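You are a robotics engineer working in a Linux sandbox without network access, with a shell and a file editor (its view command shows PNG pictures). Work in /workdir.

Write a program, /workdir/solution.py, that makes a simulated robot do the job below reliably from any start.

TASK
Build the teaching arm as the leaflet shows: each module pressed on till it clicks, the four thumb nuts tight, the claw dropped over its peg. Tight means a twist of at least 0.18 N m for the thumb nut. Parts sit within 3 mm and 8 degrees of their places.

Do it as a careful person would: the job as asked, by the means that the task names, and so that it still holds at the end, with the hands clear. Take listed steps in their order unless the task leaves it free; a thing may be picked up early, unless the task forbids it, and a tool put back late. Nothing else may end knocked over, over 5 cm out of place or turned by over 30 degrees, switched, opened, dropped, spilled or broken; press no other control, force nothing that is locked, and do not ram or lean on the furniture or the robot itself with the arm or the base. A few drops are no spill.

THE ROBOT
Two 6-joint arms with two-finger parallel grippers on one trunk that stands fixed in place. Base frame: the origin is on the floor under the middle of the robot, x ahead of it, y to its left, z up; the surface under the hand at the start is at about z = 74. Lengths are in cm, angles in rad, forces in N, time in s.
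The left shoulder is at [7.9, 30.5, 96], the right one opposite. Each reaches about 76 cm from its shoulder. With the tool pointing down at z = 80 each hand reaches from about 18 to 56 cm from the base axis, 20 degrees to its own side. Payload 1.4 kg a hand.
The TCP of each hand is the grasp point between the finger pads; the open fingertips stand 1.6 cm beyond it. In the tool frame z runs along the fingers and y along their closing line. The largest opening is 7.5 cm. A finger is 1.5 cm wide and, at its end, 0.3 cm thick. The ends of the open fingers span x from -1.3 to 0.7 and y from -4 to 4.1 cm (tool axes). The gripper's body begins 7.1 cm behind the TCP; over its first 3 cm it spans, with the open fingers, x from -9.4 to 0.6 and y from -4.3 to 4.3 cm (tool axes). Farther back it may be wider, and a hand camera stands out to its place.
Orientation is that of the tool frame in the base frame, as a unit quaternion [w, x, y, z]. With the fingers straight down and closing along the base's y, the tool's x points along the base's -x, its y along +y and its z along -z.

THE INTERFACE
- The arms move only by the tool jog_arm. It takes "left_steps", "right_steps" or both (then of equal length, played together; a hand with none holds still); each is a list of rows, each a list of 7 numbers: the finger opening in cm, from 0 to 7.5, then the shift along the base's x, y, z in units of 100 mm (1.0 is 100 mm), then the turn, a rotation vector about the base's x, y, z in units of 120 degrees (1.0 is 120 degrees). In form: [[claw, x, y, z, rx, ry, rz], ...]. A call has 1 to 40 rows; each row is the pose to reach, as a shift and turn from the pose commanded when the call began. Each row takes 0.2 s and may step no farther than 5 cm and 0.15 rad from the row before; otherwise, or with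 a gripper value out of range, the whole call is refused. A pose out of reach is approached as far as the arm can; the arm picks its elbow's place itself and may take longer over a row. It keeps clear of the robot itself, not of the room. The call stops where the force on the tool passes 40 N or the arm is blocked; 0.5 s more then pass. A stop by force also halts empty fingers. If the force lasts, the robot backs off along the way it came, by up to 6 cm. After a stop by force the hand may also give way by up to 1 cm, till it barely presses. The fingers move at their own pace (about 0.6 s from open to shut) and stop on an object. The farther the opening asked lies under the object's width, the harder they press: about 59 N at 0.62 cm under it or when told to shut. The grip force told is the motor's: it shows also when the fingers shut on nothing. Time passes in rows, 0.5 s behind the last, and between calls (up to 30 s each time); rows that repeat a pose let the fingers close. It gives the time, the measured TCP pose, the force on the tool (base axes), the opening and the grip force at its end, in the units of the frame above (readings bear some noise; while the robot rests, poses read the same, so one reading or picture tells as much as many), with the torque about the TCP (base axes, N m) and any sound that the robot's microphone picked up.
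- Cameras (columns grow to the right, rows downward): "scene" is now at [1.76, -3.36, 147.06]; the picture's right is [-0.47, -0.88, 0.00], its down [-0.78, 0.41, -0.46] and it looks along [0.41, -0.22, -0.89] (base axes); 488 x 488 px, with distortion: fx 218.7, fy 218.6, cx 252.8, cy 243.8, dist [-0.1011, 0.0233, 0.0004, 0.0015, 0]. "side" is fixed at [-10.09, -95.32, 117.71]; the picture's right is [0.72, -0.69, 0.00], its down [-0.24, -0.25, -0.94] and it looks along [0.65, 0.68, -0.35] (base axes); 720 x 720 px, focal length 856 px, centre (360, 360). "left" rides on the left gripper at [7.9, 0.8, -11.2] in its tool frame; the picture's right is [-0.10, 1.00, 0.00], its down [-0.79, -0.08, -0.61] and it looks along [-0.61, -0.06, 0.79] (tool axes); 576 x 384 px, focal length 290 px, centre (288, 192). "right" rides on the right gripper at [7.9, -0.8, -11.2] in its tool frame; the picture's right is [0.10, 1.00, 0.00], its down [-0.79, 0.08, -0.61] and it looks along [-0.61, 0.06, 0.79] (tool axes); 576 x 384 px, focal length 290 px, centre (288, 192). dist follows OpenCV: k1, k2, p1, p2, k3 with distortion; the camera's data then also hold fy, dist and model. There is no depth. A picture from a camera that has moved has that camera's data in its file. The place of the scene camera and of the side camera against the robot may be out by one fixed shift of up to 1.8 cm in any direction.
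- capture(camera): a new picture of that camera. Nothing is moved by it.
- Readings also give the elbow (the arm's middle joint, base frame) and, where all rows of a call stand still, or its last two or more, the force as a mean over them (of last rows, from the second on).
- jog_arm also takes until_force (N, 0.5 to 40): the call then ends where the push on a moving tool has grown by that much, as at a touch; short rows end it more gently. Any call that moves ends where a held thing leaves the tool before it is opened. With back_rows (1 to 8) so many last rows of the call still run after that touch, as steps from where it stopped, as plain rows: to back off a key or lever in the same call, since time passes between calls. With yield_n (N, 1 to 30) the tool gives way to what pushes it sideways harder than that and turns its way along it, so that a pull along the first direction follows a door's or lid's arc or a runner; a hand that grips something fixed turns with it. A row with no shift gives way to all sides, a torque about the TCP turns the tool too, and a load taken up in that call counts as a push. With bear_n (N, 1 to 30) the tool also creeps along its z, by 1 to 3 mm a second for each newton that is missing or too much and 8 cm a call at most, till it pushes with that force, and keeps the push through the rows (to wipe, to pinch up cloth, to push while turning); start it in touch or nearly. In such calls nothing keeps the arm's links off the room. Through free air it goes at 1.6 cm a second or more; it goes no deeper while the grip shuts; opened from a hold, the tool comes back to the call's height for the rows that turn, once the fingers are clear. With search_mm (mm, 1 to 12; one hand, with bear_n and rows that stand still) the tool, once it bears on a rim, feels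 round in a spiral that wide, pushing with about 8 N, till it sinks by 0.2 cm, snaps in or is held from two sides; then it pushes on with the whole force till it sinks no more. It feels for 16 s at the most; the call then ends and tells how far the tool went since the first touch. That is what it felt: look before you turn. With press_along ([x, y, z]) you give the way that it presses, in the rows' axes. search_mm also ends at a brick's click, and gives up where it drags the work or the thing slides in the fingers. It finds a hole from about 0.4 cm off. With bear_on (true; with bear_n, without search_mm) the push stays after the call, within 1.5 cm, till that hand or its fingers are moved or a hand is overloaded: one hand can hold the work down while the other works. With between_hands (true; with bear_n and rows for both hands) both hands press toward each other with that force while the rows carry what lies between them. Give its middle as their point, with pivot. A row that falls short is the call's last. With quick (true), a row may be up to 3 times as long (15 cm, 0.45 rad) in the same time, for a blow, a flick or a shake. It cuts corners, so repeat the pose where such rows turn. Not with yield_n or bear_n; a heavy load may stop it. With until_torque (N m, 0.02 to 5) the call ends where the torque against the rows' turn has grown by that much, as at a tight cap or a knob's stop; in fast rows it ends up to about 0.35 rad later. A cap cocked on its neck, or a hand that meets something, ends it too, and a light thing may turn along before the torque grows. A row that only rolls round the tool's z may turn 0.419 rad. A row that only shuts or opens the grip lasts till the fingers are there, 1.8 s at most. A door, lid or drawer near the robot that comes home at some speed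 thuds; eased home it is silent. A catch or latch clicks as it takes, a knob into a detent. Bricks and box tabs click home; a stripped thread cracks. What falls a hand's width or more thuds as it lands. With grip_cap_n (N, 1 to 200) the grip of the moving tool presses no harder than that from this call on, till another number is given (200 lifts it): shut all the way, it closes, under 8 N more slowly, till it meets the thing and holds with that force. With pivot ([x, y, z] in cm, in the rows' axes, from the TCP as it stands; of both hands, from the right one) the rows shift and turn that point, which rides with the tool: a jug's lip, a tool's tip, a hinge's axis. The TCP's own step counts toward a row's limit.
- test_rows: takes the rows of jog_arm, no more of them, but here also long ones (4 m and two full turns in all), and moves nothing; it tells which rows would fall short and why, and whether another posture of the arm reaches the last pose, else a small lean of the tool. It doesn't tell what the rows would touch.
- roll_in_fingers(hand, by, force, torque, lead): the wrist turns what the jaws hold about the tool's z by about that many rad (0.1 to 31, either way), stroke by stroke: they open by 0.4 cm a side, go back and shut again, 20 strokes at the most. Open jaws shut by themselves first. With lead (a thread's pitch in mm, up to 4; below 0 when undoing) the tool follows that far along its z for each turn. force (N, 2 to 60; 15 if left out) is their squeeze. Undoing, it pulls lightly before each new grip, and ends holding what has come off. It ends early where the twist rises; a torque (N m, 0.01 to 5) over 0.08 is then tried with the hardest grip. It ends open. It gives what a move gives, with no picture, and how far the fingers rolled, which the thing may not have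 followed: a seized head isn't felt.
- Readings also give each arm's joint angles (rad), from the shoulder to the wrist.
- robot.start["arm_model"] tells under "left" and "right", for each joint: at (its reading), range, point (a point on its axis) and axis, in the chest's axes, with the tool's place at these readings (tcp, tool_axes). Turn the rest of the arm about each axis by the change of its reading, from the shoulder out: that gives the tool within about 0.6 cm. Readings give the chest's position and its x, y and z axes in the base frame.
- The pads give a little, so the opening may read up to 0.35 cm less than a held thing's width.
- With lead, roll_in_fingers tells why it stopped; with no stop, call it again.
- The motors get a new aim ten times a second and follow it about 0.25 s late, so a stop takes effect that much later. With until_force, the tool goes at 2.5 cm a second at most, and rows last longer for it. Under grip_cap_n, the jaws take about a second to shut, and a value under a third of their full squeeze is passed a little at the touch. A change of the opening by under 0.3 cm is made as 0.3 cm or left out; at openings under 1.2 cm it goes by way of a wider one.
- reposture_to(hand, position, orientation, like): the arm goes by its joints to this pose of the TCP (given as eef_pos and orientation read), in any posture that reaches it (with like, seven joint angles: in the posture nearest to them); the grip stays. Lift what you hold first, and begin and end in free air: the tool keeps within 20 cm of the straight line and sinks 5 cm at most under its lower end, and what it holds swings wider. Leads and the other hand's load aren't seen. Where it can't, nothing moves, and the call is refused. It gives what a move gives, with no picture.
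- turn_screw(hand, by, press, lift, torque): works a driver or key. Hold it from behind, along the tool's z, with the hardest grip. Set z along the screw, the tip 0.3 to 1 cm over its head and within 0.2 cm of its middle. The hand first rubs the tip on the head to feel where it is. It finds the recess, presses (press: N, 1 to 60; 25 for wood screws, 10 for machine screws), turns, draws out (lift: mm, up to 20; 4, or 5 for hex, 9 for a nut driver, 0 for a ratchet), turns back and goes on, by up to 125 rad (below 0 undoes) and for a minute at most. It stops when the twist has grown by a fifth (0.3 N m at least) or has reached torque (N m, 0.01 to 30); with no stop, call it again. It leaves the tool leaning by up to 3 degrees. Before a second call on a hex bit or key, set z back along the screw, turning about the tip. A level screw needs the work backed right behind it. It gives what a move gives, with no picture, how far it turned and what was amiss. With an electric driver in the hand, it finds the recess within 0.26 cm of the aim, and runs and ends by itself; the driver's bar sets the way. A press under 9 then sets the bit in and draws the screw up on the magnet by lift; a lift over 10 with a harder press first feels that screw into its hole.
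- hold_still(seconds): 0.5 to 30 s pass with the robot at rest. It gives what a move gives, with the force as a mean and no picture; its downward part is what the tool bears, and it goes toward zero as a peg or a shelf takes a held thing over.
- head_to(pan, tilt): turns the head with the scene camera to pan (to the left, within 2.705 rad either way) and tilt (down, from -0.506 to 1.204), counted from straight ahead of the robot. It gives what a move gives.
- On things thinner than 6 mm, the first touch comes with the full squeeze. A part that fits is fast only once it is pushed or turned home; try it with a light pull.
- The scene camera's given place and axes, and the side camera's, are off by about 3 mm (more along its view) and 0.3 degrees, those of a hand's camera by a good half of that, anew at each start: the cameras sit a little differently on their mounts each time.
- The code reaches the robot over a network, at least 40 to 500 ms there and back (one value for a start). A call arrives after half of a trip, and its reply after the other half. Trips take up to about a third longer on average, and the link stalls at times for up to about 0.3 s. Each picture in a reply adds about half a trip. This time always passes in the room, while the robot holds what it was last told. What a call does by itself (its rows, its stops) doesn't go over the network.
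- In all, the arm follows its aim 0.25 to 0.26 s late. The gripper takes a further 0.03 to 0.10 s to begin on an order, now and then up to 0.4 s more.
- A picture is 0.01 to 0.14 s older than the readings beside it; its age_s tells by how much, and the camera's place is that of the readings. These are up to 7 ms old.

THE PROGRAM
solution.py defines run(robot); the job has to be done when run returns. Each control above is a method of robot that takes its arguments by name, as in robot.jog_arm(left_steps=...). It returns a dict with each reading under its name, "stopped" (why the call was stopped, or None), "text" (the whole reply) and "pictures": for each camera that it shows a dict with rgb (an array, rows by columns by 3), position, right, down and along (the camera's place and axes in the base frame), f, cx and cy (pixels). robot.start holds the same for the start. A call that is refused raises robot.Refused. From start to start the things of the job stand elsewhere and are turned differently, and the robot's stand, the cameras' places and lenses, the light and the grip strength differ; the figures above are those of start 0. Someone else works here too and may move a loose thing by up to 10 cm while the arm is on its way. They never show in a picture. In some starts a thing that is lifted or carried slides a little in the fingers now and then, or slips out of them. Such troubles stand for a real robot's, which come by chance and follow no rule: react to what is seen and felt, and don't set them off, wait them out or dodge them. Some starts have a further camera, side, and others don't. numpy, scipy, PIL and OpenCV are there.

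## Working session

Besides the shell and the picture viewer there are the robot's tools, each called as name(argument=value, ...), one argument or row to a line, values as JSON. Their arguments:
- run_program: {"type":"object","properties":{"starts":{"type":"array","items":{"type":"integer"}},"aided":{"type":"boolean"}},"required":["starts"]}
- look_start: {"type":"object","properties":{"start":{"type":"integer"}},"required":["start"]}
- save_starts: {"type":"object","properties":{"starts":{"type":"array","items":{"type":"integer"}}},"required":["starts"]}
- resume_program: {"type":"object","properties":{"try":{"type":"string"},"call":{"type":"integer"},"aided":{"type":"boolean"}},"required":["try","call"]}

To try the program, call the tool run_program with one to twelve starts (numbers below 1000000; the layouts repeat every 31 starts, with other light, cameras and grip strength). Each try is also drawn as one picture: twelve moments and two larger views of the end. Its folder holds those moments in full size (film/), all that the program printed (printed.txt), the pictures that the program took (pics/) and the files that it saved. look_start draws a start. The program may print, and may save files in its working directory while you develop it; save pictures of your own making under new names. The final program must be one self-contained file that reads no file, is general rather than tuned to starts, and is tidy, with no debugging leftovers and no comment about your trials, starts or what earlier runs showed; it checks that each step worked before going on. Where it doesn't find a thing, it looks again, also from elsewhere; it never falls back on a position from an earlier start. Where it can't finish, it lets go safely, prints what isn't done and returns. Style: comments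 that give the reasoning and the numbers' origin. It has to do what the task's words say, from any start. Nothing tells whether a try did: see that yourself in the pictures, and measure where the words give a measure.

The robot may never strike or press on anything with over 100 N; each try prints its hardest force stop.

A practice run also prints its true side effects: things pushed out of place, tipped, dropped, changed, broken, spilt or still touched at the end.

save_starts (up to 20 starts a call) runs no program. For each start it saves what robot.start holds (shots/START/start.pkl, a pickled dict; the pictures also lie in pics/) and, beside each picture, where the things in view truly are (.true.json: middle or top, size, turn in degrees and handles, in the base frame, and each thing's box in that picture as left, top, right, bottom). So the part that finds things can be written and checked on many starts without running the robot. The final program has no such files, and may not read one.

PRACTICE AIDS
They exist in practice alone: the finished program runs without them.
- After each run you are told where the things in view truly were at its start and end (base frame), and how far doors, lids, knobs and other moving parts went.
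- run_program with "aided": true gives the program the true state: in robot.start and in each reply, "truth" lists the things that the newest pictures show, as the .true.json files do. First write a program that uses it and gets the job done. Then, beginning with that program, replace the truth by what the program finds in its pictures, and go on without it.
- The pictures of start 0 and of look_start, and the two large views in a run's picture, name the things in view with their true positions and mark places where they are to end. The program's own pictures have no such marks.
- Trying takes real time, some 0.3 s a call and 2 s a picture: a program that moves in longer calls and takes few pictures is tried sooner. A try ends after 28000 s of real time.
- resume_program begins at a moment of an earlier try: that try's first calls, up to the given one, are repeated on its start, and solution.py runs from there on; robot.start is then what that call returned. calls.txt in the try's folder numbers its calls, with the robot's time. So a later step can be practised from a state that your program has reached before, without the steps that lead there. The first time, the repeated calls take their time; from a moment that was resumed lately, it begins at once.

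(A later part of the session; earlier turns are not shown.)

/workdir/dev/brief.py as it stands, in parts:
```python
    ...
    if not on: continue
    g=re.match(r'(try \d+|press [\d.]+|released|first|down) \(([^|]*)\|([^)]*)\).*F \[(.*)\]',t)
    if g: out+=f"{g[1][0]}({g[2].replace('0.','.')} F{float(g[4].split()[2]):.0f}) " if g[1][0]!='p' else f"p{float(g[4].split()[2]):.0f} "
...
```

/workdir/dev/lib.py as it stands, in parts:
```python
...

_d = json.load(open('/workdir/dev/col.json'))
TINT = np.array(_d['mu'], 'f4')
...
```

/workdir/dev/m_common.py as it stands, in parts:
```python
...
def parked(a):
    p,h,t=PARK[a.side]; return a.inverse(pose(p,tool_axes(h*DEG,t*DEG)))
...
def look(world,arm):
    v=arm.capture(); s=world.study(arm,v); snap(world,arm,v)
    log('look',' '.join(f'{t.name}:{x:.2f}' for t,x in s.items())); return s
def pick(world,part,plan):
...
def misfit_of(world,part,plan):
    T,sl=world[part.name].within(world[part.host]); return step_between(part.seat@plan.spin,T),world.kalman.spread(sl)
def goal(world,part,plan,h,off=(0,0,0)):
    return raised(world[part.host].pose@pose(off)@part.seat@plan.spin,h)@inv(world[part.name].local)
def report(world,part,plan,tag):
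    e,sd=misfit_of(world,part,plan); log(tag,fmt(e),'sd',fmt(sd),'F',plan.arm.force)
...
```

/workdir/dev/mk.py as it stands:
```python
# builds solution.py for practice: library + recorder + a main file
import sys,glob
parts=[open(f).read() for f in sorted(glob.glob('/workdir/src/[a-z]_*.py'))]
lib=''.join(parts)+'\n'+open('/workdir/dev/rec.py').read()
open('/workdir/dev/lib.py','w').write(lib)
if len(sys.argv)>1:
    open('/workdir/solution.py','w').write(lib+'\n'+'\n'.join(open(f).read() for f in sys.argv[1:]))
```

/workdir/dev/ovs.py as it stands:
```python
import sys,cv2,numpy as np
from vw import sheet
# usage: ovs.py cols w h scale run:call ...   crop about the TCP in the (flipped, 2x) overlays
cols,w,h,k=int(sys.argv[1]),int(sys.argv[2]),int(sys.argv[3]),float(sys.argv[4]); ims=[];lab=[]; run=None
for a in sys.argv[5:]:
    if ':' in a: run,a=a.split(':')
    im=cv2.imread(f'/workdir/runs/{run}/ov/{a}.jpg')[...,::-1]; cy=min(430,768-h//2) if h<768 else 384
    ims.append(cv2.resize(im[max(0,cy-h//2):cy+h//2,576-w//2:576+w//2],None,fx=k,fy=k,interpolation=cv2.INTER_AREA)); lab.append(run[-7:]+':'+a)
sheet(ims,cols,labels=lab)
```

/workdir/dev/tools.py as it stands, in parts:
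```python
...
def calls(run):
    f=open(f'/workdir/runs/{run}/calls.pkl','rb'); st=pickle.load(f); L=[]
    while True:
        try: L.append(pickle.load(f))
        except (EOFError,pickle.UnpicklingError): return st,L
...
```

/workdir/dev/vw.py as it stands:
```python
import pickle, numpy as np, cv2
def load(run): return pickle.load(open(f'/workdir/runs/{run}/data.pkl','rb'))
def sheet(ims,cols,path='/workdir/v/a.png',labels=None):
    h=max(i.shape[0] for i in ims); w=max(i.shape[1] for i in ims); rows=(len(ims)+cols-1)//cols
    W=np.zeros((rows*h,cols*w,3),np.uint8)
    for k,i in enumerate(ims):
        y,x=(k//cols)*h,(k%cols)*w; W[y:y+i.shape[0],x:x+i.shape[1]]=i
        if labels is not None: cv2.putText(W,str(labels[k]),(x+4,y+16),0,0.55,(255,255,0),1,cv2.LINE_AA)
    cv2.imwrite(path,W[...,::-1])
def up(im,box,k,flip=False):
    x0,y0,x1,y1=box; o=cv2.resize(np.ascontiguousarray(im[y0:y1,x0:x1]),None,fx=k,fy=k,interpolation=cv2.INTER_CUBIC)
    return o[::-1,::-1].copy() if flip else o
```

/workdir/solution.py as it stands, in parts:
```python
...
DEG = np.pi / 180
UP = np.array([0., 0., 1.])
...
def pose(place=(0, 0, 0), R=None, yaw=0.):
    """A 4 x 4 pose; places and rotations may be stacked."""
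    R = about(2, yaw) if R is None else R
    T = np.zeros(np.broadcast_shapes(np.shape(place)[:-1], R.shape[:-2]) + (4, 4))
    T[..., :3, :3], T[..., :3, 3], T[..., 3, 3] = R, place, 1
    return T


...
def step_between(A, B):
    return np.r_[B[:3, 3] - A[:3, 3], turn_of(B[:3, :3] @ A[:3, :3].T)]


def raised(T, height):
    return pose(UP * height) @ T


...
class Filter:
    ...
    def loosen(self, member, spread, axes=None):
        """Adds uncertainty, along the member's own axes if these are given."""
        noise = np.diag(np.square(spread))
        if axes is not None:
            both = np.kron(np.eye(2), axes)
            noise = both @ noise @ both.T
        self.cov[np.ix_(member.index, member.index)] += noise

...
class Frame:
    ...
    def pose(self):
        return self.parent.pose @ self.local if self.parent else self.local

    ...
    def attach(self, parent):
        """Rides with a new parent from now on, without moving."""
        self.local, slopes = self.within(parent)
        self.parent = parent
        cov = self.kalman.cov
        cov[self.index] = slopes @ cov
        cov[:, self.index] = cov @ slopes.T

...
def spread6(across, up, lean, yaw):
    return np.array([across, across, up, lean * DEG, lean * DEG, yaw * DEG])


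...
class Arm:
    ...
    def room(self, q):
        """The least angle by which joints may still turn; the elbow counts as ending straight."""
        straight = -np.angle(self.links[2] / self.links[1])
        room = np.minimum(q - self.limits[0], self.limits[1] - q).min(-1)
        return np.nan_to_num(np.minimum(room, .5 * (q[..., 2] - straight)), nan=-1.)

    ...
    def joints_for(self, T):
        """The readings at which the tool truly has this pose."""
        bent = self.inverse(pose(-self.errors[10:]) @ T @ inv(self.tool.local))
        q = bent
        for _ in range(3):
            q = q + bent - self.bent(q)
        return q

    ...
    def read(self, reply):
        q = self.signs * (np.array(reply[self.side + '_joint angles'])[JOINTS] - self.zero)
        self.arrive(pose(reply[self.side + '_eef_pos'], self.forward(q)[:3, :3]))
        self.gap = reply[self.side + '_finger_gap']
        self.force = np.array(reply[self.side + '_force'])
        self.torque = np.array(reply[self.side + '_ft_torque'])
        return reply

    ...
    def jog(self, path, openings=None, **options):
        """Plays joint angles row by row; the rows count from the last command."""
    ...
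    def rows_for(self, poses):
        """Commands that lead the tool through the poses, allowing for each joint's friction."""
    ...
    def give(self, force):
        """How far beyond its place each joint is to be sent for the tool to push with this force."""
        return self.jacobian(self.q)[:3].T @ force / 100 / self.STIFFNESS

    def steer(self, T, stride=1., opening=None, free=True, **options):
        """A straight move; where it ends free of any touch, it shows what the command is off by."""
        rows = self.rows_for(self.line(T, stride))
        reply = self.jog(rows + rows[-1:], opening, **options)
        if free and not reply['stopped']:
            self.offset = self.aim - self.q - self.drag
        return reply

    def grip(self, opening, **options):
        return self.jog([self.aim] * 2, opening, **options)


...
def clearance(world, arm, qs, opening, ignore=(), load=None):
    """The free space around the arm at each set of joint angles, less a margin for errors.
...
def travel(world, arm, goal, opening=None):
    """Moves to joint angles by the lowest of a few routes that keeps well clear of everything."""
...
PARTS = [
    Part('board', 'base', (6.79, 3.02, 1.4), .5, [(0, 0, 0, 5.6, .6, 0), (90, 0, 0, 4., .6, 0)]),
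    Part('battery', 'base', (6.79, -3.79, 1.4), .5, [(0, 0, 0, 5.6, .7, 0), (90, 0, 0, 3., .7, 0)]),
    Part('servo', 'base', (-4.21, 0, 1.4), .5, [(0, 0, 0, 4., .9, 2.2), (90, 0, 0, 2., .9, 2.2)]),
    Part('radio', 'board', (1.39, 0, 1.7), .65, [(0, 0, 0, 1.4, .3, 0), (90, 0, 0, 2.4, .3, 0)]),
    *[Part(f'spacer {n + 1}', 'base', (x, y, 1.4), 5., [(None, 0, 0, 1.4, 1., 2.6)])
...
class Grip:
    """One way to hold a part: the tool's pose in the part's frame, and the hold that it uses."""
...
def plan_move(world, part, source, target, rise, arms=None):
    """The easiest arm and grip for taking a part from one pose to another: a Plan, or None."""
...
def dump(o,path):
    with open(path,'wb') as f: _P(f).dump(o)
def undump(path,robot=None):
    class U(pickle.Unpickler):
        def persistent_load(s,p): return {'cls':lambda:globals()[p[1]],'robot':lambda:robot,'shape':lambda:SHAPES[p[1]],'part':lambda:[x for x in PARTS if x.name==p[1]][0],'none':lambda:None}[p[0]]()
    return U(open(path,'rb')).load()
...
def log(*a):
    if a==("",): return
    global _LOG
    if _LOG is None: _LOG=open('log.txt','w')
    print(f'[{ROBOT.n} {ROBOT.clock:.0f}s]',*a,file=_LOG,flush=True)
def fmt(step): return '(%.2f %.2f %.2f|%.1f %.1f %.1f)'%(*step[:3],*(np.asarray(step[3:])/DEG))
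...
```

View /workdir/start0/pics/000_scene.png

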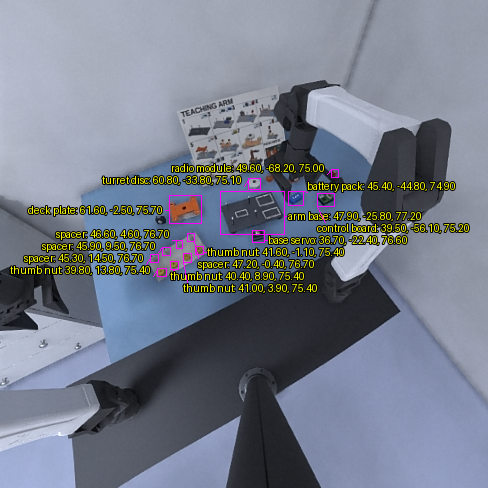

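```bash
cd /workdir/dev; cat > m_e5.py <<'E'
def sweep(world,arm,thing,centre,tilt):
    bearing=np.arctan2(*(centre[:2,3]-arm.foot[:2])[::-1]); hs=np.arange(100,-101,-5)*DEG
    P=np.array([pose(centre[:3,3])@Grip((None,0,0,2.6,.25,0),bearing+h,tilt).pose for h in hs])
    q=arm.joints_for(P); ok=arm.room(q)>.08
    ok[ok]=clearance(world,arm,q[ok],3.6,ignore=[thing])>0
    return hs[ok]/DEG,P[ok]
@guarded
def run(robot):
    world,part,plan,T0,c,W,dz=undump('/workdir/runs/015_start14/t81.pkl',robot); K=world.kalman; arm=plan.arm; thing=world[part.name]; host=world['base']
    def at(a,dz=dz): return pose(c+UP*dz,yaw=a*DEG)@pose(-c)@T0
    def state(tag,r,arm): log(tag,r.get('heard'),r['stopped'],'gap',arm.gap,r[arm.side+'_finger_force'],'F',arm.force,'tq',arm.torque,'lag',(arm.aim-arm.q)/DEG)
    arm.grip(3.6); arm.steer(at(40),1.); look(world,arm)
    for F in (8,15,25,59):
        arm.grip(2.45-F/80 if F<50 else 0.); crack=False
        for k in range(1,9):
            r=arm.jog(arm.rows_for([at(40-5*k+2.5),at(40-5*k)])); state(f'F{F} {5*k}',r,arm)
            if abs(arm.torque[2])>1.3 or r['stopped']: break
        arm.jog(arm.rows_for([arm.tool.pose])); arm.grip(3.6); arm.steer(at(40),1.); look(world,arm); log('base',fmt(step_between(np.eye(4),host.pose)))
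    arm.steer(raised(arm.tool.pose,4))
    part=[p for p in PARTS if p.name=='nut 1'][0]; thing=world[part.name]
    plan=plan_move(world,part,thing.pose,host.pose@part.seat,3.); arm=plan.arm
    log('=====',part.name,arm.side,plan.grip.heading/DEG,plan.grip.tilt/DEG,plan.opening,plan.release)
    pick(world,part,plan); G=lambda h,o=(0,0,0): goal(world,part,plan,h,o)
    def see(tag): K.loosen(arm.tool,[.07,.07,.07,.2*DEG,.2*DEG,.2*DEG]); look(world,arm); report(world,part,plan,tag); return misfit_of(world,part,plan)[0]
    travel(world,arm,arm.joints_for(G(3.))); see('hover')
    for k,(off,ang) in enumerate((((.2,0,0),40),((0,0,0),0),((0,0,0),0),((0,0,0),40),((0,0,0),40),((0,0,0),40))):
        arm.steer(G(1.2,off),.6); see('first')
        r=arm.steer(G(.2,off),.2,free=False); e=see('try'); T0=arm.tool.pose; c=thing.pose[:3,3]
        if ang:
            rows=arm.rows_for([at(a,0) for a in np.linspace(0,-ang,7)[1:]]); r=arm.jog([q+arm.give(-4*UP) for q in rows]); state('turn',r,arm); see('turned')
        r=arm.steer(raised(arm.tool.pose,.6),.3,free=False); state('pull',r,arm); e=see('pulled')
        if e[2]<.75 and ang: break
    arm.steer(arm.tool.pose,free=False); thing.attach(host); arm.held=None; arm.grip(3.8); arm.steer(raised(arm.tool.pose,4)); see('left')
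    travel(world,arm,parked(arm)); dump((world,part,plan),f'n{robot.n}.pkl')
    arm=world.arms[0]
    for t in range(30,56,5): log(t,sweep(world,arm,thing,thing.pose,t*DEG)[0])
    tilt=max(range(30,51,5),key=lambda t:len(sweep(world,arm,thing,thing.pose,t*DEG)[0]))*DEG
    hs,P=sweep(world,arm,thing,thing.pose,tilt); m=len(P)//2
    travel(world,arm,arm.joints_for(raised(P[m],4)),3.7); see('above'); hs,P=sweep(world,arm,thing,thing.pose,tilt); m=len(P)//2
    arm.steer(raised(P[m],1.5)); see('near'); hs,P=sweep(world,arm,thing,thing.pose,tilt); m=len(P)//2
    arm.steer(P[m]); see('at'); arm.steer(P[-1] if 0 else P[m]); arm.jog(arm.rows_for(P[m:]))
    for k in range(12):
        hs,P=sweep(world,arm,thing,thing.pose,tilt); n=int(np.ceil((len(P)-1)/(1.6 if k<2 else 3 if k<7 else 4.6))); i=np.linspace(0,len(P)-1,n+1).round().astype(int)
        rows=[];ops=[]
        for _ in range(1 if k<2 else 2):
            back=arm.rows_for(P[i[::-1][1:]]); q0=arm.q; arm.q=arm.joints_for(P[0]); fwd=arm.rows_for(P[i[1:]]); arm.q=q0
            rows+=back+back[-1:]+fwd+fwd[-1:]; ops+=[3.7]*n+[2.3]*(n+1)+[3.7]
        r=arm.jog(rows,ops,quick=True); state(f'strokes {k} n {n} range {hs[0]-hs[-1]:.0f}',r,arm)
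        K.loosen(thing,spread6(.01,.15,.3,0)); see('   nut')
    log('base',fmt(step_between(np.eye(4),host.pose)))
    dump((world,part,plan),f'e{robot.n}.pkl')
E
python mk.py m_common.py m_e5.py; python - <<'E'
import sys; sys.path.insert(0,'/workdir/dev')
exec(open('/workdir/solution.py').read())
world,part,plan,T0,c,W,dz=undump('/workdir/runs/015_start14/t81.pkl',None)
T=world['base'].pose@pose((-8.7,3.6,6.3))
for arm in world.arms:
  for t in range(0,56,5):
    h=sweep(world,arm,world['nut 1'],T,t*DEG)[0]; print(arm.side,t,len(h),h[[0,-1]] if len(h) else '')
E
```

```text
right 0 0 
right 5 0 
right 10 0 
right 15 0 
right 20 0 
right 25 0 
right 30 0 
right 35 0 
right 40 13 [ 30. -30.]
right 45 17 [ 40. -40.]
right 50 19 [ 45. -45.]
right 55 18 [ 35. -50.]
left 0 24 [ 100. -100.]
left 5 41 [ 100. -100.]
left 10 41 [ 100. -100.]
left 15 41 [ 100. -100.]
left 20 41 [ 100. -100.]
left 25 41 [ 100. -100.]
left 30 39 [ 95. -95.]
left 35 38 [ 95. -90.]
left 40 37 [ 90. -90.]
left 45 36 [ 90. -85.]
left 50 35 [ 85. -85.]
left 55 35 [ 85. -85.]
```

resume_program(
  try="015_start14",
  call=347,
)

```text
start 14: the program ran to its end; ended at 774 s after 112 calls; force stops 0; side effects: none; picture: runs/016_start14/film.png
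truly, at the start (base frame, cm): arm base middle [50.3, 4.4, 77.2], turned -84.0 degrees; battery pack middle [40.2, -18.0, 74.9], turned -83.0 degrees; spacer middle [44.0, 46.3, 76.7], turned -84.0 degrees; spacer middle [44.5, 41.3, 76.7], turned -84.0 degrees; spacer middle [45.0, 36.3, 76.7], turned -84.0 degrees; spacer middle [45.5, 31.3, 76.7], turned -84.0 degrees; deck plate middle [57.9, 26.0, 75.7], turned -73.0 degrees; claw middle [72.1, -28.1, 75.1], turned -73.0 degrees; control board middle [48.4, -21.3, 75.2], turned -95.0 degrees; radio module middle [54.7, -21.3, 75.0], turned -86.0 degrees; base servo middle [37.8, 13.1, 76.6], turned -90.0 degrees; thumb nut middle [38.4, 45.7, 75.4], turned -84.0 degrees; thumb nut middle [38.9, 40.7, 75.4], turned -84.0 degrees; thumb nut middle [39.4, 35.7, 75.4], turned -84.0 degrees; thumb nut middle [40.0, 30.8, 75.4], turned -84.0 degrees; turret disc middle [50.3, -12.7, 75.1], turned -50.0 degrees
truly, at the end (base frame, cm): arm base middle [50.3, 4.6, 77.2], turned -86.0 degrees; battery pack middle [47.0, -2.4, 76.3], turned -86.0 degrees; spacer middle [46.7, 4.0, 77.3], turned -146.0 degrees; spacer middle [46.1, 13.0, 77.3], turned -116.0 degrees; spacer middle [53.9, 4.5, 77.3], turned -116.0 degrees; spacer middle [53.3, 13.4, 77.3], turned -101.0 degrees; deck plate middle [50.0, 8.7, 79.5], turned -86.0 degrees; claw middle [72.1, -28.1, 75.1], turned -73.0 degrees; control board middle [53.7, -2.0, 76.6], turned -86.0 degrees; radio module middle [53.8, -3.4, 78.1], turned -86.0 degrees; base servo middle [50.0, 8.7, 78.1], turned -86.0 degrees; thumb nut middle [38.5, 45.6, 75.4], turned -84.0 degrees; thumb nut middle [46.1, 13.0, 80.4], turned -160.0 degrees; thumb nut middle [39.5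, 35.7, 75.4], turned -84.0 degrees; thumb nut middle [53.3, 13.5, 80.7], turned 84.0 degrees; turret disc middle [50.3, -12.7, 75.1], turned -50.0 degrees
```

```bash
cd /workdir; grep -v '] look' runs/016_start14/log.txt | sed 's/ sd ([^)]*)//; s/None None//' | cut -c1-190
```

```text
[5 586s] F8 5  gap 2.52 9.7 F [-6.4  3.7  0.1] tq [-0.01 -0.05  0.1 ] lag [-0.19 -0.18  0.07  0.17  0.54  2.54]
[6 587s] F8 10  gap 2.52 8.9 F [-0.1  0.4  0.7] tq [0.04 0.05 0.13] lag [ 0.03  0.07 -0.08 -0.11  0.93  2.99]
[7 588s] F8 15  gap 2.5 7.7 F [-1.7  0.7  1.1] tq [0.04 0.02 0.08] lag [ 0.01  0.28 -0.1   0.18  0.82  2.75]
[8 588s] F8 20  gap 2.46 5.8 F [-2.1  1.3 -0.6] tq [0.03 0.01 0.09] lag [-0.09  0.07  0.03  0.19  0.52  2.48]
[9 590s] F8 25  gap 2.46 6.2 F [ 2.9 -1.8  1. ] tq [0.07 0.02 0.16] lag [ 0.   -0.05  0.16  0.09  0.71  2.89]
[10 590s] F8 30  gap 2.5 8.1 F [ 5.9 -3.   3.4] tq [0.04 0.04 0.09] lag [-0.09  0.21 -0.07  0.62  0.4   2.78]
[11 592s] F8 35  gap 2.52 8.6 F [ 4.8 -1.9  3.1] tq [ 0.05 -0.01  0.09] lag [-0.01  0.18 -0.17  0.87  0.44  2.86]
[12 592s] F8 40  gap 2.52 8.8 F [-5.5  1.2  0.4] tq [ 0.   -0.05  0.1 ] lag [-0.08  0.05  0.21  0.57  0.38  2.72]
[16 598s] base (50.05 4.55 73.99|-0.2 0.2 -83.9)
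[18 600s] F15 5  gap 2.5 16.3 F [ 4.3 -3.3 -0.5] tq [0.05 0.08 0.17] lag [-0.05 -0.4   0.04 -1.66  0.04  3.  ]
[19 601s] F15 10  gap 2.48 15.0 F [ 0.9 -1.2 -0.3] tq [0.   0.1  0.14] lag [ 0.03 -0.11 -0.62 -1.38 -0.03  3.04]
[20 602s] F15 15  gap 2.46 14.6 F [-9.   1.7  0.4] tq [ 0.03 -0.01  0.1 ] lag [-0.11 -0.15 -0.25 -2.07 -0.22  2.66]
[21 603s] F15 20  gap 2.44 13.3 F [-6.9  1.6 -1.4] tq [0.04 0.08 0.12] lag [-0.1  -0.23 -0.33 -2.07  0.1   2.72]
[22 604s] F15 25  gap 2.44 13.2 F [-8.4  2.2  0.2] tq [0.1  0.   0.22] lag [-0.12  0.   -0.38 -1.86  0.08  3.12]
[23 605s] F15 30  gap 2.46 14.1 F [ 0.7 -1.2  1. ] tq [-0.03 -0.12  0.2 ] lag [-0.04 -0.03 -0.27 -2.17  0.19  3.15]
[24 606s] F15 35  gap 2.46 14.3 F [-2.8  1.5  0.5] tq [-0.01 -0.01  0.17] lag [-0.05 -0.02 -0.37 -2.23  0.25  3.27]
[25 607s] F15 40  gap 2.44 12.0 F [-8.3  4.1  1.2] tq [ 0.02 -0.05  0.13] lag [-0.1  -0.03 -0.27 -2.48  0.24  2.65]
[29 612s] base (50.05 4.56 73.99|-0.2 0.2 -83.9)
[31 614s] F25 5  gap 2.46 25.2 F [ 2.  -1.7 -1.6] tq [0.09 0.09 0.24] lag [-0.05 -0.39 -0.14 -0.62  0.51  3.53]
[32 615s] F25 10  gap 2.46 25.0 F [-0.7 -0.8  0.1] tq [0.09 0.15 0.19] lag [-0.1  -0.15 -0.36 -0.47  0.43  3.43]
[33 616s] F25 15  gap 2.46 24.3 F [-5.8  2.3 -0.6] tq [0.11 0.11 0.11] lag [-0.16 -0.15 -0.35 -0.19  0.42  2.9 ]
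[34 617s] F25 20  gap 2.44 23.1 F [-6.6  2.1 -0.8] tq [-0.05  0.01  0.09] lag [ 0.02 -0.   -0.54  0.67  0.79  2.78]
[35 618s] F25 25  gap 2.44 23.4 F [-1.2 -0.5 -0.1] tq [-0.01  0.05  0.29] lag [ 0.02 -0.09 -0.42  0.49  0.85  3.82]
[36 619s] F25 30  gap 2.44 23.1 F [-5.   1.8  0.2] tq [0.05 0.   0.32] lag [-0.1  -0.05 -0.51  0.73  0.59  3.94]
[37 620s] F25 35  gap 2.46 24.8 F [-1.6  1.2  0.2] tq [0.06 0.   0.25] lag [-0.24 -0.09 -0.4   0.76  0.18  3.64]
[38 621s] F25 40  gap 2.46 24.9 F [-0.4 -1.1 -0.4] tq [0.03 0.04 0.23] lag [-0.13 -0.16 -0.16  0.59  0.41  3.42]
[42 626s] base (50.05 4.56 74.00|-0.2 0.2 -83.9)
[44 629s] F59 5  gap 2.42 51.0 F [-0.9 -1.1 -0.2] tq [0.22 0.01 0.36] lag [-0.06 -0.41  0.12 -1.39  0.77  4.28]
[45 630s] F59 10  gap 2.42 51.3 F [-1.7 -1.4 -0.3] tq [ 0.18 -0.05  0.52] lag [-0.08 -0.08 -0.37 -1.04  0.68  4.63]
[46 631s] F59 15  gap 2.42 51.2 F [-2.  -0.1 -0.9] tq [0.17 0.05 0.65] lag [-0.03  0.1  -0.52 -1.1   0.75  5.51]
[47 632s] F59 20  gap 2.44 51.1 F [-4.9  2.7  0.4] tq [0.02 0.14 0.66] lag [ 0.    0.12 -0.56 -1.02  0.94  5.97]
[48 633s] F59 25  gap 2.44 51.4 F [-4.3  2.   0.2] tq [0.02 0.12 0.43] lag [-0.08 -0.18 -0.01 -1.17  0.69  4.52]
[49 634s] F59 30  gap 2.44 51.2 F [-0.4  0.2  0.6] tq [0.13 0.07 0.49] lag [-0.14 -0.3   0.11 -0.84  0.69  4.83]
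[50 635s] F59 35  gap 2.42 51.2 F [-5.7  2.7 -0.6] tq [0.08 0.07 0.43] lag [-0.16 -0.17 -0.02 -0.33  0.51  4.23]
[51 636s] F59 40  gap 2.38 50.3 F [-1.3  0.  -0.6] tq [0.05 0.04 0.33] lag [-0.15 -0.09 -0.21  0.73  0.52  3.97]
[55 641s] base (50.05 4.56 74.00|-0.2 0.3 -83.9)
[56 643s] ===== nut 1 left 75.0 10.0 5.0 4.0
[58 646s] hover err (0.18 -0.25 -4.77|-0.3 -0.4 -2.1)
[60 648s] err (0.04 0.07 -2.05|0.3 0.2 0.2)
[61 650s] err (-0.09 0.03 -0.00|-0.0 -0.1 0.1) [-0.1  0.4  2.8]
[62 651s] gap 2.38 50.8  [-4.8 -0.4  2.7]
[62 651s] in hand (0.00 0.03 0.00|-0.1 0.0 0.0)
[63 651s] seen (-0.05 -0.01 -0.01|-0.0 -0.0 -0.1)
[65 653s] lifted (-0.00 -0.00 -0.01|0.0 -0.1 0.0) gap 2.38
[67 656s] hover (0.32 0.31 3.08|0.6 -0.6 0.3) F [ 2.5 -1.1  0.3]
[69 658s] first (0.02 -0.10 1.10|-0.3 0.1 0.3) F [-8.2  3.8 -0.8]
[71 660s] try (0.03 0.07 0.52|-0.0 0.3 0.3) F [-2.7  2.7  5.6]
[72 662s] turn  gap 2.4 51.0 F [ 6.2 -2.1  6.3] tq [0.   0.12 0.03] lag [ 0.01  0.55 -0.38  0.87  0.17  2.79]
[73 662s] turned (0.03 0.03 0.50|-0.3 0.4 -38.2) F [ 6.2 -2.1  6.3]
[74 664s] pull  gap 2.38 51.4 F [-11.1   3.4 -10.7] tq [ 0.08 -0.13  0.  ] lag [ 0.07 -0.29 -0.83  0.94  0.09  0.57]
[75 664s] pulled (-0.00 0.03 0.56|-0.7 0.3 -39.0) F [-11.1   3.4 -10.7]
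[79 668s] left (0.02 -0.04 0.52|-1.0 0.4 -39.1) F [-4.   1.9 -1.4]
[80 672s] 30 []
[80 672s] 35 []
[80 672s] 40 [ 30.  25.  20.  15.  10.   5.   0.  -5. -10. -15. -20. -25. -30.]
[80 672s] 45 [ 40.  35.  30.  25.  20.  15.  10.   5.   0.  -5. -10. -15. -20. -25. -30. -35. -40.]
[80 672s] 50 [ 45.  40.  35.  30.  25.  20.  15.  10.   5.   0.  -5. -10. -15. -20. -25. -30. -35. -40. -45.]
[80 672s] 55 [ 35.  30.  25.  20.  15.  10.   5.   0.  -5. -10. -15. -20. -25. -30. -35. -40. -45. -50.]
[82 677s] above (-0.01 -0.04 0.58|-0.9 0.5 -39.1) F [3.8 2.6 0.7]
[84 679s] near (-0.01 -0.04 0.59|-0.8 0.6 -39.1) F [3.8 2.6 0.7]
[86 680s] at (-0.00 -0.04 0.59|-0.7 0.6 -39.1) F [3.8 2.6 0.7]
[89 691s] strokes 0 n 12 range 90  gap 3.72 0.1 F [1.4 2.1 1.1] tq [0.09 0.03 0.06] lag [ 0.18  0.46 -0.8   1.46  0.58  0.48]
[90 691s]    nut (-0.00 -0.04 0.51|-0.6 0.6 -39.1) F [3.8 2.6 0.7]
[91 698s] strokes 1 n 12 range 95  gap 3.72 0.2 F [2.5 2.2 0.2] tq [ 0.04 -0.01  0.09] lag [ 0.09  0.34 -0.69  1.21  0.29  0.5 ]
[92 698s]    nut (-0.00 -0.04 0.49|-0.6 0.5 -39.1) F [3.8 2.6 0.7]
[93 706s] strokes 2 n 7 range 95  gap 3.76 0.0 F [-5.9 -8.5  0.2] tq [ 0.05 -0.01  0.12] lag [ 0.14  0.38 -0.34  0.93  0.54  0.61]
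[94 706s]    nut (0.00 -0.04 0.48|-0.4 0.5 -39.1) F [3.8 2.6 0.7]
[95 714s] strokes 3 n 7 range 95  gap 3.76 0.0 F [ 0.1 -1.8  1. ] tq [0.08 0.01 0.07] lag [ 0.09 -0.36  1.15  0.    0.32  0.18]
[96 714s]    nut (0.00 -0.04 0.44|-0.3 0.5 -39.1) F [3.8 2.6 0.7]
[97 722s] strokes 4 n 7 range 95  gap 3.64 0.1 F [-6.4 -9.   0.1] tq [0.07 0.01 0.07] lag [ 0.1   0.33 -0.26  1.31  0.48  0.77]
[98 722s]    nut (0.01 -0.04 0.42|-0.2 0.4 -39.1) F [3.8 2.6 0.7]
[99 731s] strokes 5 n 7 range 95  gap 3.64 0.0 F [-6.2 -8.5  1.1] tq [ 0.07 -0.01  0.1 ] lag [ 0.09  0.66 -1.26  1.86  0.42  0.82]
[100 731s]    nut (0.01 -0.05 0.40|-0.1 0.4 -39.1) F [3.8 2.6 0.7]
[101 739s] strokes 6 n 7 range 95  gap 3.64 0.1 F [-5.6 -8.6  0.2] tq [0.05 0.04 0.05] lag [0.1  0.01 0.35 0.64 0.35 0.57]
[102 739s]    nut (0.01 -0.05 0.37|-0.1 0.3 -39.1) F [3.8 2.6 0.7]
[103 746s] strokes 7 n 5 range 95  gap 3.64 0.0 F [-6.  -8.6  0.5] tq [0.05 0.01 0.08] lag [ 0.16  0.27 -0.09  0.77  0.55  0.65]
[104 746s]    nut (0.02 -0.05 0.33|-0.0 0.3 -39.1) F [3.8 2.6 0.7]
[105 753s] strokes 8 n 5 range 95  gap 3.64 0.1 F [-4.9 -7.5  0.8] tq [0.08 0.02 0.06] lag [ 0.12  1.5  -2.85  2.51  0.32  0.38]
[106 753s]    nut (0.02 -0.05 0.31|0.1 0.2 -39.1) F [3.8 2.6 0.7]
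[107 760s] strokes 9 n 5 range 95  gap 3.66 0.1 F [-2.8 -4.9  1. ] tq [0.05 0.   0.08] lag [ 0.17  0.79 -1.29  1.64  0.54  0.29]
[108 760s]    nut (0.02 -0.05 0.28|0.1 0.1 -39.1) F [3.8 2.6 0.7]
[109 767s] strokes 10 n 5 range 95  gap 3.76 0.1 F [-5.1 -7.1  0.5] tq [ 0.02 -0.01  0.08] lag [ 0.18 -0.48  1.34 -0.06  0.39  0.17]
[110 767s]    nut (0.02 -0.05 0.27|0.1 0.1 -39.1) F [3.8 2.6 0.7]
[111 774s] strokes 11 n 5 range 95  gap 3.64 0.1 F [-4.9 -8.2 -0.9] tq [0.02 0.   0.07] lag [0.15 0.01 0.31 0.56 0.35 0.47]
[112 774s]    nut (0.02 -0.05 0.23|0.1 0.1 -39.1) F [3.8 2.6 0.7]
[112 774s] base (50.00 4.57 73.99|-0.2 0.2 -83.9)
[112 774s] real 305 cpu 12
```

```bash
cd /workdir; grep '] look' runs/015_start14/log.txt | awk 'NR%4==1' | cut -c1-200; echo; grep '] look' runs/016_start14/log.txt | head -12| cut -c1-200; cd dev; cat comp.py; python ovs.py 2 1152 768 .5 016_start14:3 016_start14:42 016_start14:55 016_start14:112
```

```text
[2 361s] look tray:0.86 elbow:0.83 nut 1:0.83 nut 2:0.83 nut 3:0.84 nut 4:0.84
[11 371s] look base:0.82 deck:0.79 board:0.75 battery:0.79 radio:0.78 disc:0.84 forearm:0.68 upper:0.83 shoulder:0.77 nut 3:0.76
[19 378s] look base:0.81 deck:0.79 board:0.77 battery:0.79 disc:0.85 upper:0.82 shoulder:0.76 servo:0.58 spacer 4:0.49 nut 3:0.76
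[29 406s] look base:0.75 tray:0.79 deck:0.77 board:0.81 battery:0.81 servo:0.74 elbow:0.80 spacer 4:0.62 nut 1:0.85 nut 2:0.85 nut 3:0.80
[41 444s] look base:0.79 tray:0.81 deck:0.78 board:0.81 battery:0.78 servo:0.76 elbow:0.84 spacer 4:0.62 nut 1:0.85 nut 2:0.86 nut 3:0.82
[53 485s] look base:0.79 tray:0.81 deck:0.78 board:0.81 battery:0.79 servo:0.74 elbow:0.85 spacer 4:0.61 nut 1:0.85 nut 2:0.86 nut 3:0.82
[65 526s] look base:0.80 tray:0.81 deck:0.79 board:0.81 battery:0.79 servo:0.73 spacer 4:0.62 nut 1:0.85 nut 2:0.85 nut 3:0.82
[77 568s] look base:0.80 tray:0.80 deck:0.79 board:0.81 battery:0.78 servo:0.74 elbow:0.84 spacer 4:0.63 nut 1:0.85 nut 2:0.85 nut 3:0.82

[3 583s] look base:0.79 tray:0.72 deck:0.78 board:0.81 battery:0.79 radio:0.78 forearm:0.75 servo:0.73 elbow:0.77 spacer 4:0.63 nut 3:0.82
[16 598s] look base:0.80 tray:0.73 deck:0.79 board:0.80 battery:0.78 radio:0.78 forearm:0.76 servo:0.70 elbow:0.76 spacer 4:0.65 nut 3:0.82
[29 612s] look base:0.79 tray:0.73 deck:0.80 board:0.80 battery:0.77 radio:0.79 forearm:0.74 servo:0.74 elbow:0.83 spacer 4:0.64 nut 3:0.80
[42 626s] look base:0.80 tray:0.74 deck:0.80 board:0.80 battery:0.78 radio:0.77 forearm:0.76 servo:0.72 elbow:0.78 spacer 4:0.62 nut 3:0.81
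[55 641s] look base:0.79 tray:0.70 deck:0.77 board:0.80 battery:0.77 radio:0.78 forearm:0.75 servo:0.72 elbow:0.78 spacer 4:0.57 nut 3:0.82
[58 646s] look base:0.52 tray:0.85 deck:0.70 forearm:0.73 servo:0.66 elbow:0.83 spacer 3:0.59 spacer 4:0.30 nut 1:0.84 nut 2:0.82 nut 3:0.76 nut 4:0.84
[60 648s] look base:0.61 tray:0.84 deck:0.78 elbow:0.80 spacer 3:0.57 spacer 4:0.46 nut 1:0.85 nut 2:0.83 nut 3:0.70
[63 651s] look base:0.52 tray:0.84 deck:0.78 elbow:0.84 spacer 3:0.60 nut 1:0.83 nut 2:0.84 nut 3:0.75
[65 653s] look base:0.55 tray:0.85 deck:0.74 radio:0.69 forearm:0.67 servo:0.73 elbow:0.81 spacer 1:0.26 spacer 3:0.56 spacer 4:0.45 nut 1:0.83 nut 2:0.82 nut 3:0.74 nut 4:0.84
[67 656s] look base:0.83 deck:0.76 board:0.76 battery:0.84 radio:0.75 disc:0.81 forearm:0.66 shoulder:0.83 servo:0.71 spacer 4:0.54 nut 1:0.79 nut 3:0.80
[69 658s] look base:0.82 deck:0.76 board:0.76 battery:0.84 radio:0.75 disc:0.80 forearm:0.71 shoulder:0.82 servo:0.63 spacer 4:0.51 nut 1:0.74 nut 3:0.78
[71 660s] look base:0.81 deck:0.75 board:0.76 battery:0.84 radio:0.74 disc:0.79 forearm:0.69 shoulder:0.85 servo:0.66 spacer 4:0.52 nut 1:0.67 nut 3:0.77
from tools import *
import re
X=[];Y=[];Z=[];info=[]
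for run in ('014_start14','014_start5','014_start3','014_start7'):
    st,L=calls(run)
    class R: start=st
    K=Filter(); A={s:Arm(R,s,K) for s in('left','right')}; cmd={s:A[s].forward(A[s].q) for s in A}; rec={}
    for c in L:
        if c[1]!='jog_arm': continue
        for s,a in A.items():
            if s+'_steps' in c[2]:
                a.read(c[3]); cmd[s]=nudged(cmd[s],np.array(c[2][s+'_steps'])[-1,1:]*ROW_UNITS)
                rec[c[0]]=(a.inverse(cmd[s]),a.q.copy(),a.jacobian(a.q).T@np.r_[a.force/100,a.torque],a.force,cmd[s]-a.forward(a.q),a)
    ns=[int(m) for m in re.findall(r'\[(\d+) \d+s\] press 0.40',open(f'/workdir/runs/{run}/log.txt').read())]
    for n in ns:
        S=[rec[k] for k in range(n,n+8) if k in rec]
        for k,dst in ((0,Y),(1,Z),(2,X)):
            v=np.array([s[0]-s[1] if k==0 else s[k] for s in S]); dst.append(v-v.mean(0))
        F=np.array([s[3] for s in S]); q=S[0][1]; a=S[0][5]; T=a.forward(q); Rz=about(2,q[0])
        sl=lambda v: np.polyfit(np.arange(len(v))*.2,v,1)[0]
        print(run[4:],n,'rad %.0f z %.0f tilt %.0f'%(np.linalg.norm(T[:2,3]-a.foot[:2]),T[2,3],180-np.arccos(T[2,2])/DEG),'dF/cm',sl(F@Rz),'dM',sl(np.array([a.forward(s[1])[:3,3] for s in S])@Rz),'dlag',sl(np.array([s[0]-s[1] for s in S]))[1:4]/DEG,'dtau',sl(np.array([s[2] for s in S]))[1:4])
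X,Y,Z=map(np.vstack,(X,Y,Z))
for j in range(6): print(j,'kp',-(X[:,j]@X[:,j])/(X[:,j]@Y[:,j]),-(X[:,j]@Y[:,j])/(Y[:,j]@Y[:,j]),'corr',np.corrcoef(X[:,j],Y[:,j])[0,1])
```

View /workdir/v/a.png

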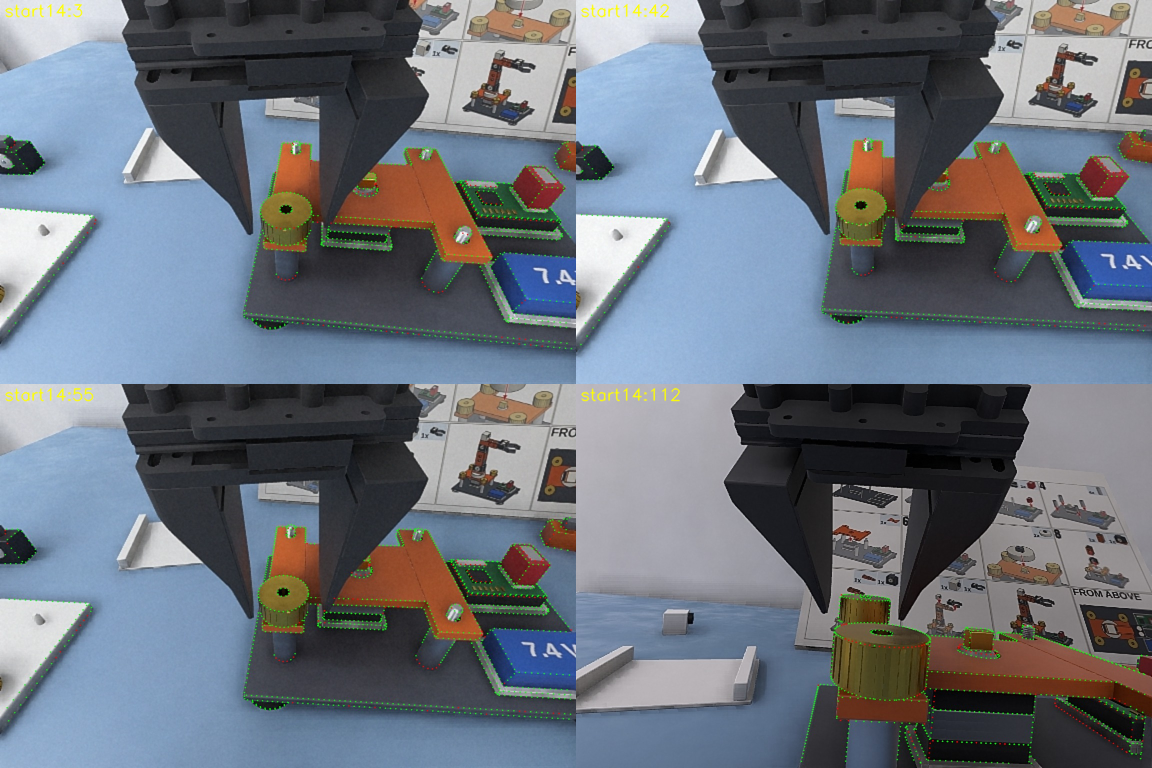

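```bash
cd /workdir/dev; cat > q1.py <<'E'
from tools import *
import re,collections
st,L=calls('014_start14')
print([ (c[0],c[3]['heard']) for c in L if c[3].get('heard')][:3]); print(list(L[0][3].keys()))
for run in ('014_start3','014_start5','014_start7','014_start14'):
    st,L=calls(run); print(run,[(c[0],c[3]['stopped'][:110]) for c in L if c[3].get('stopped')])
S=collections.defaultdict(lambda:collections.defaultdict(list))
for run in ('014_start3','014_start5','014_start7','014_start14'):
    last=None
    for l in open(f'/workdir/runs/{run}/log.txt'):
        t=l.split('] ',1)[-1]
        if t.startswith('====='): name=re.match(r'===== (.*?) (left|right)',t)[1]
        elif t.startswith('look'): last=dict((a.strip(),float(b)) for a,b in re.findall(r' ([a-z]+(?: \d)?):([\d.]+)',t))
        else:
            for tag in ('hover err','err','lifted','hover (','first','released'):
                if t.startswith(tag) and last is not None: S[name.split()[0]][tag].append(last.get(name,-1)); last=None; break
for k,v in S.items(): print(k,{a:(min(b),round(float(np.median(b)),2)) for a,b in v.items()})
d=json.load(open('col.json'))
for m,c in zip(d['mu'],d['cov']):
    c=np.array(c); s=np.sqrt(np.diag(c)); r=c/np.outer(s,s); print('    ('+', '.join(('%.3f'%x).replace('0.','.',1) if abs(x)<1 else '%.3f'%x for x in [*m,*s])+', '+', '.join(('%.2f'%x).replace('0.','.',1) for x in (r[0,1],r[0,2],r[1,2]))+'),')
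E
python q1.py
```

```text
[(53, 'snap'), (110, 'snap'), (140, 'snap')]
['stopped', 'text', 'clock', 'left_eef_pos', 'left_orientation', 'left_force', 'left_ft_torque', 'left_finger_gap', 'left_finger_force', 'left_joint angles', 'left_elbow', 'right_eef_pos', 'right_orientation', 'right_force', 'right_ft_torque', 'right_finger_gap', 'right_finger_force', 'right_joint angles', 'right_elbow', "right joints allow a turn about the tool's z of", 'chest position', 'chest axes', 'head pan, tilt', 'pictures']
014_start3 []
014_start5 []
014_start7 []
014_start14 []
board {'hover err': (0.76, 0.79), 'err': (0.75, 0.8), 'lifted': (0.74, 0.81), 'hover (': (0.73, 0.81), 'first': (0.65, 0.72), 'released': (0.73, 0.79)}
battery {'hover err': (0.79, 0.83), 'err': (0.81, 0.82), 'lifted': (0.81, 0.83), 'hover (': (0.79, 0.82), 'first': (0.71, 0.73), 'released': (0.8, 0.84)}
servo {'hover err': (0.8, 0.81), 'err': (0.77, 0.8), 'lifted': (0.73, 0.8), 'hover (': (0.75, 0.8), 'first': (0.66, 0.69), 'released': (0.66, 0.8)}
radio {'hover err': (0.71, 0.81), 'err': (0.73, 0.8), 'lifted': (0.78, 0.8), 'hover (': (0.74, 0.77), 'first': (0.76, 0.77), 'released': (0.79, 0.81)}
spacer {'hover err': (0.74, 0.8), 'err': (0.71, 0.78), 'lifted': (0.57, 0.76), 'hover (': (0.62, 0.77), 'first': (0.53, 0.75), 'released': (0.41, 0.61)}
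deck {'hover err': (0.76, 0.78), 'err': (0.77, 0.79), 'lifted': (0.76, 0.79), 'hover (': (0.76, 0.8), 'first': (0.76, 0.78), 'released': (0.69, 0.76)}
disc {'hover err': (0.73, 0.76), 'err': (0.68, 0.76), 'lifted': (0.62, 0.73), 'hover (': (0.69, 0.76), 'first': (0.73, 0.75), 'released': (0.45, 0.65)}
shoulder {'hover err': (0.81, 0.83), 'err': (0.79, 0.81), 'lifted': (0.72, 0.74), 'hover (': (0.73, 0.74), 'first': (0.74, 0.74), 'released': (0.55, 0.69)}
upper {'hover err': (0.71, 0.76), 'err': (0.69, 0.74), 'lifted': (0.72, 0.76), 'hover (': (0.66, 0.72), 'first': (0.63, 0.7), 'released': (0.78, 0.78)}
elbow {'hover err': (0.85, 0.85), 'err': (0.86, 0.86), 'lifted': (0.85, 0.85), 'hover (': (0.81, 0.81), 'first': (0.75, 0.75), 'released': (0.4, 0.4)}
forearm {'hover err': (0.78, 0.78), 'err': (0.8, 0.8), 'lifted': (0.79, 0.79), 'hover (': (0.77, 0.77), 'first': (0.77, 0.77), 'released': (0.38, 0.38)}
head {'hover err': (0.85, 0.85), 'err': (0.86, 0.86), 'lifted': (0.66, 0.66), 'hover (': (0.82, 0.82), 'first': (0.82, 0.82), 'released': (0.3, 0.3)}
    (.000, .000, .000, .500, .500, .800, .00, .00, .00),
    (-.003, .003, -.061, .026, .025, .182, -.05, .09, -.11),
    (.121, -.064, -1.161, .054, .055, .268, -.62, .40, -.44),
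    (.153, -.089, -.493, .026, .027, .167, -.08, -.03, .01),
    (.141, -.080, -.562, .033, .034, .281, -.36, .24, -.33),
    (.186, -.175, .240, .028, .026, .197, -.12, -.09, -.06),
    (.755, -.656, -.277, .141, .160, .288, -.53, -.32, .17),
    (.350, -.898, -.329, .087, .120, .289, -.12, -.12, .15),
    (-.357, -.561, -.570, .283, .104, .253, -.23, .43, -.16),
    (1.174, -.023, -.882, .137, .089, .277, -.01, -.09, -.04),
    (-.249, .392, -.504, .139, .110, .345, -.51, .41, -.35),
    (.167, -.139, .048, .036, .041, .195, -.59, .14, -.21),
    (.065, -.021, -.505, .067, .054, .232, -.80, -.24, .21),
    (.164, -.119, -.783, .031, .033, .215, -.30, .24, -.26),
```

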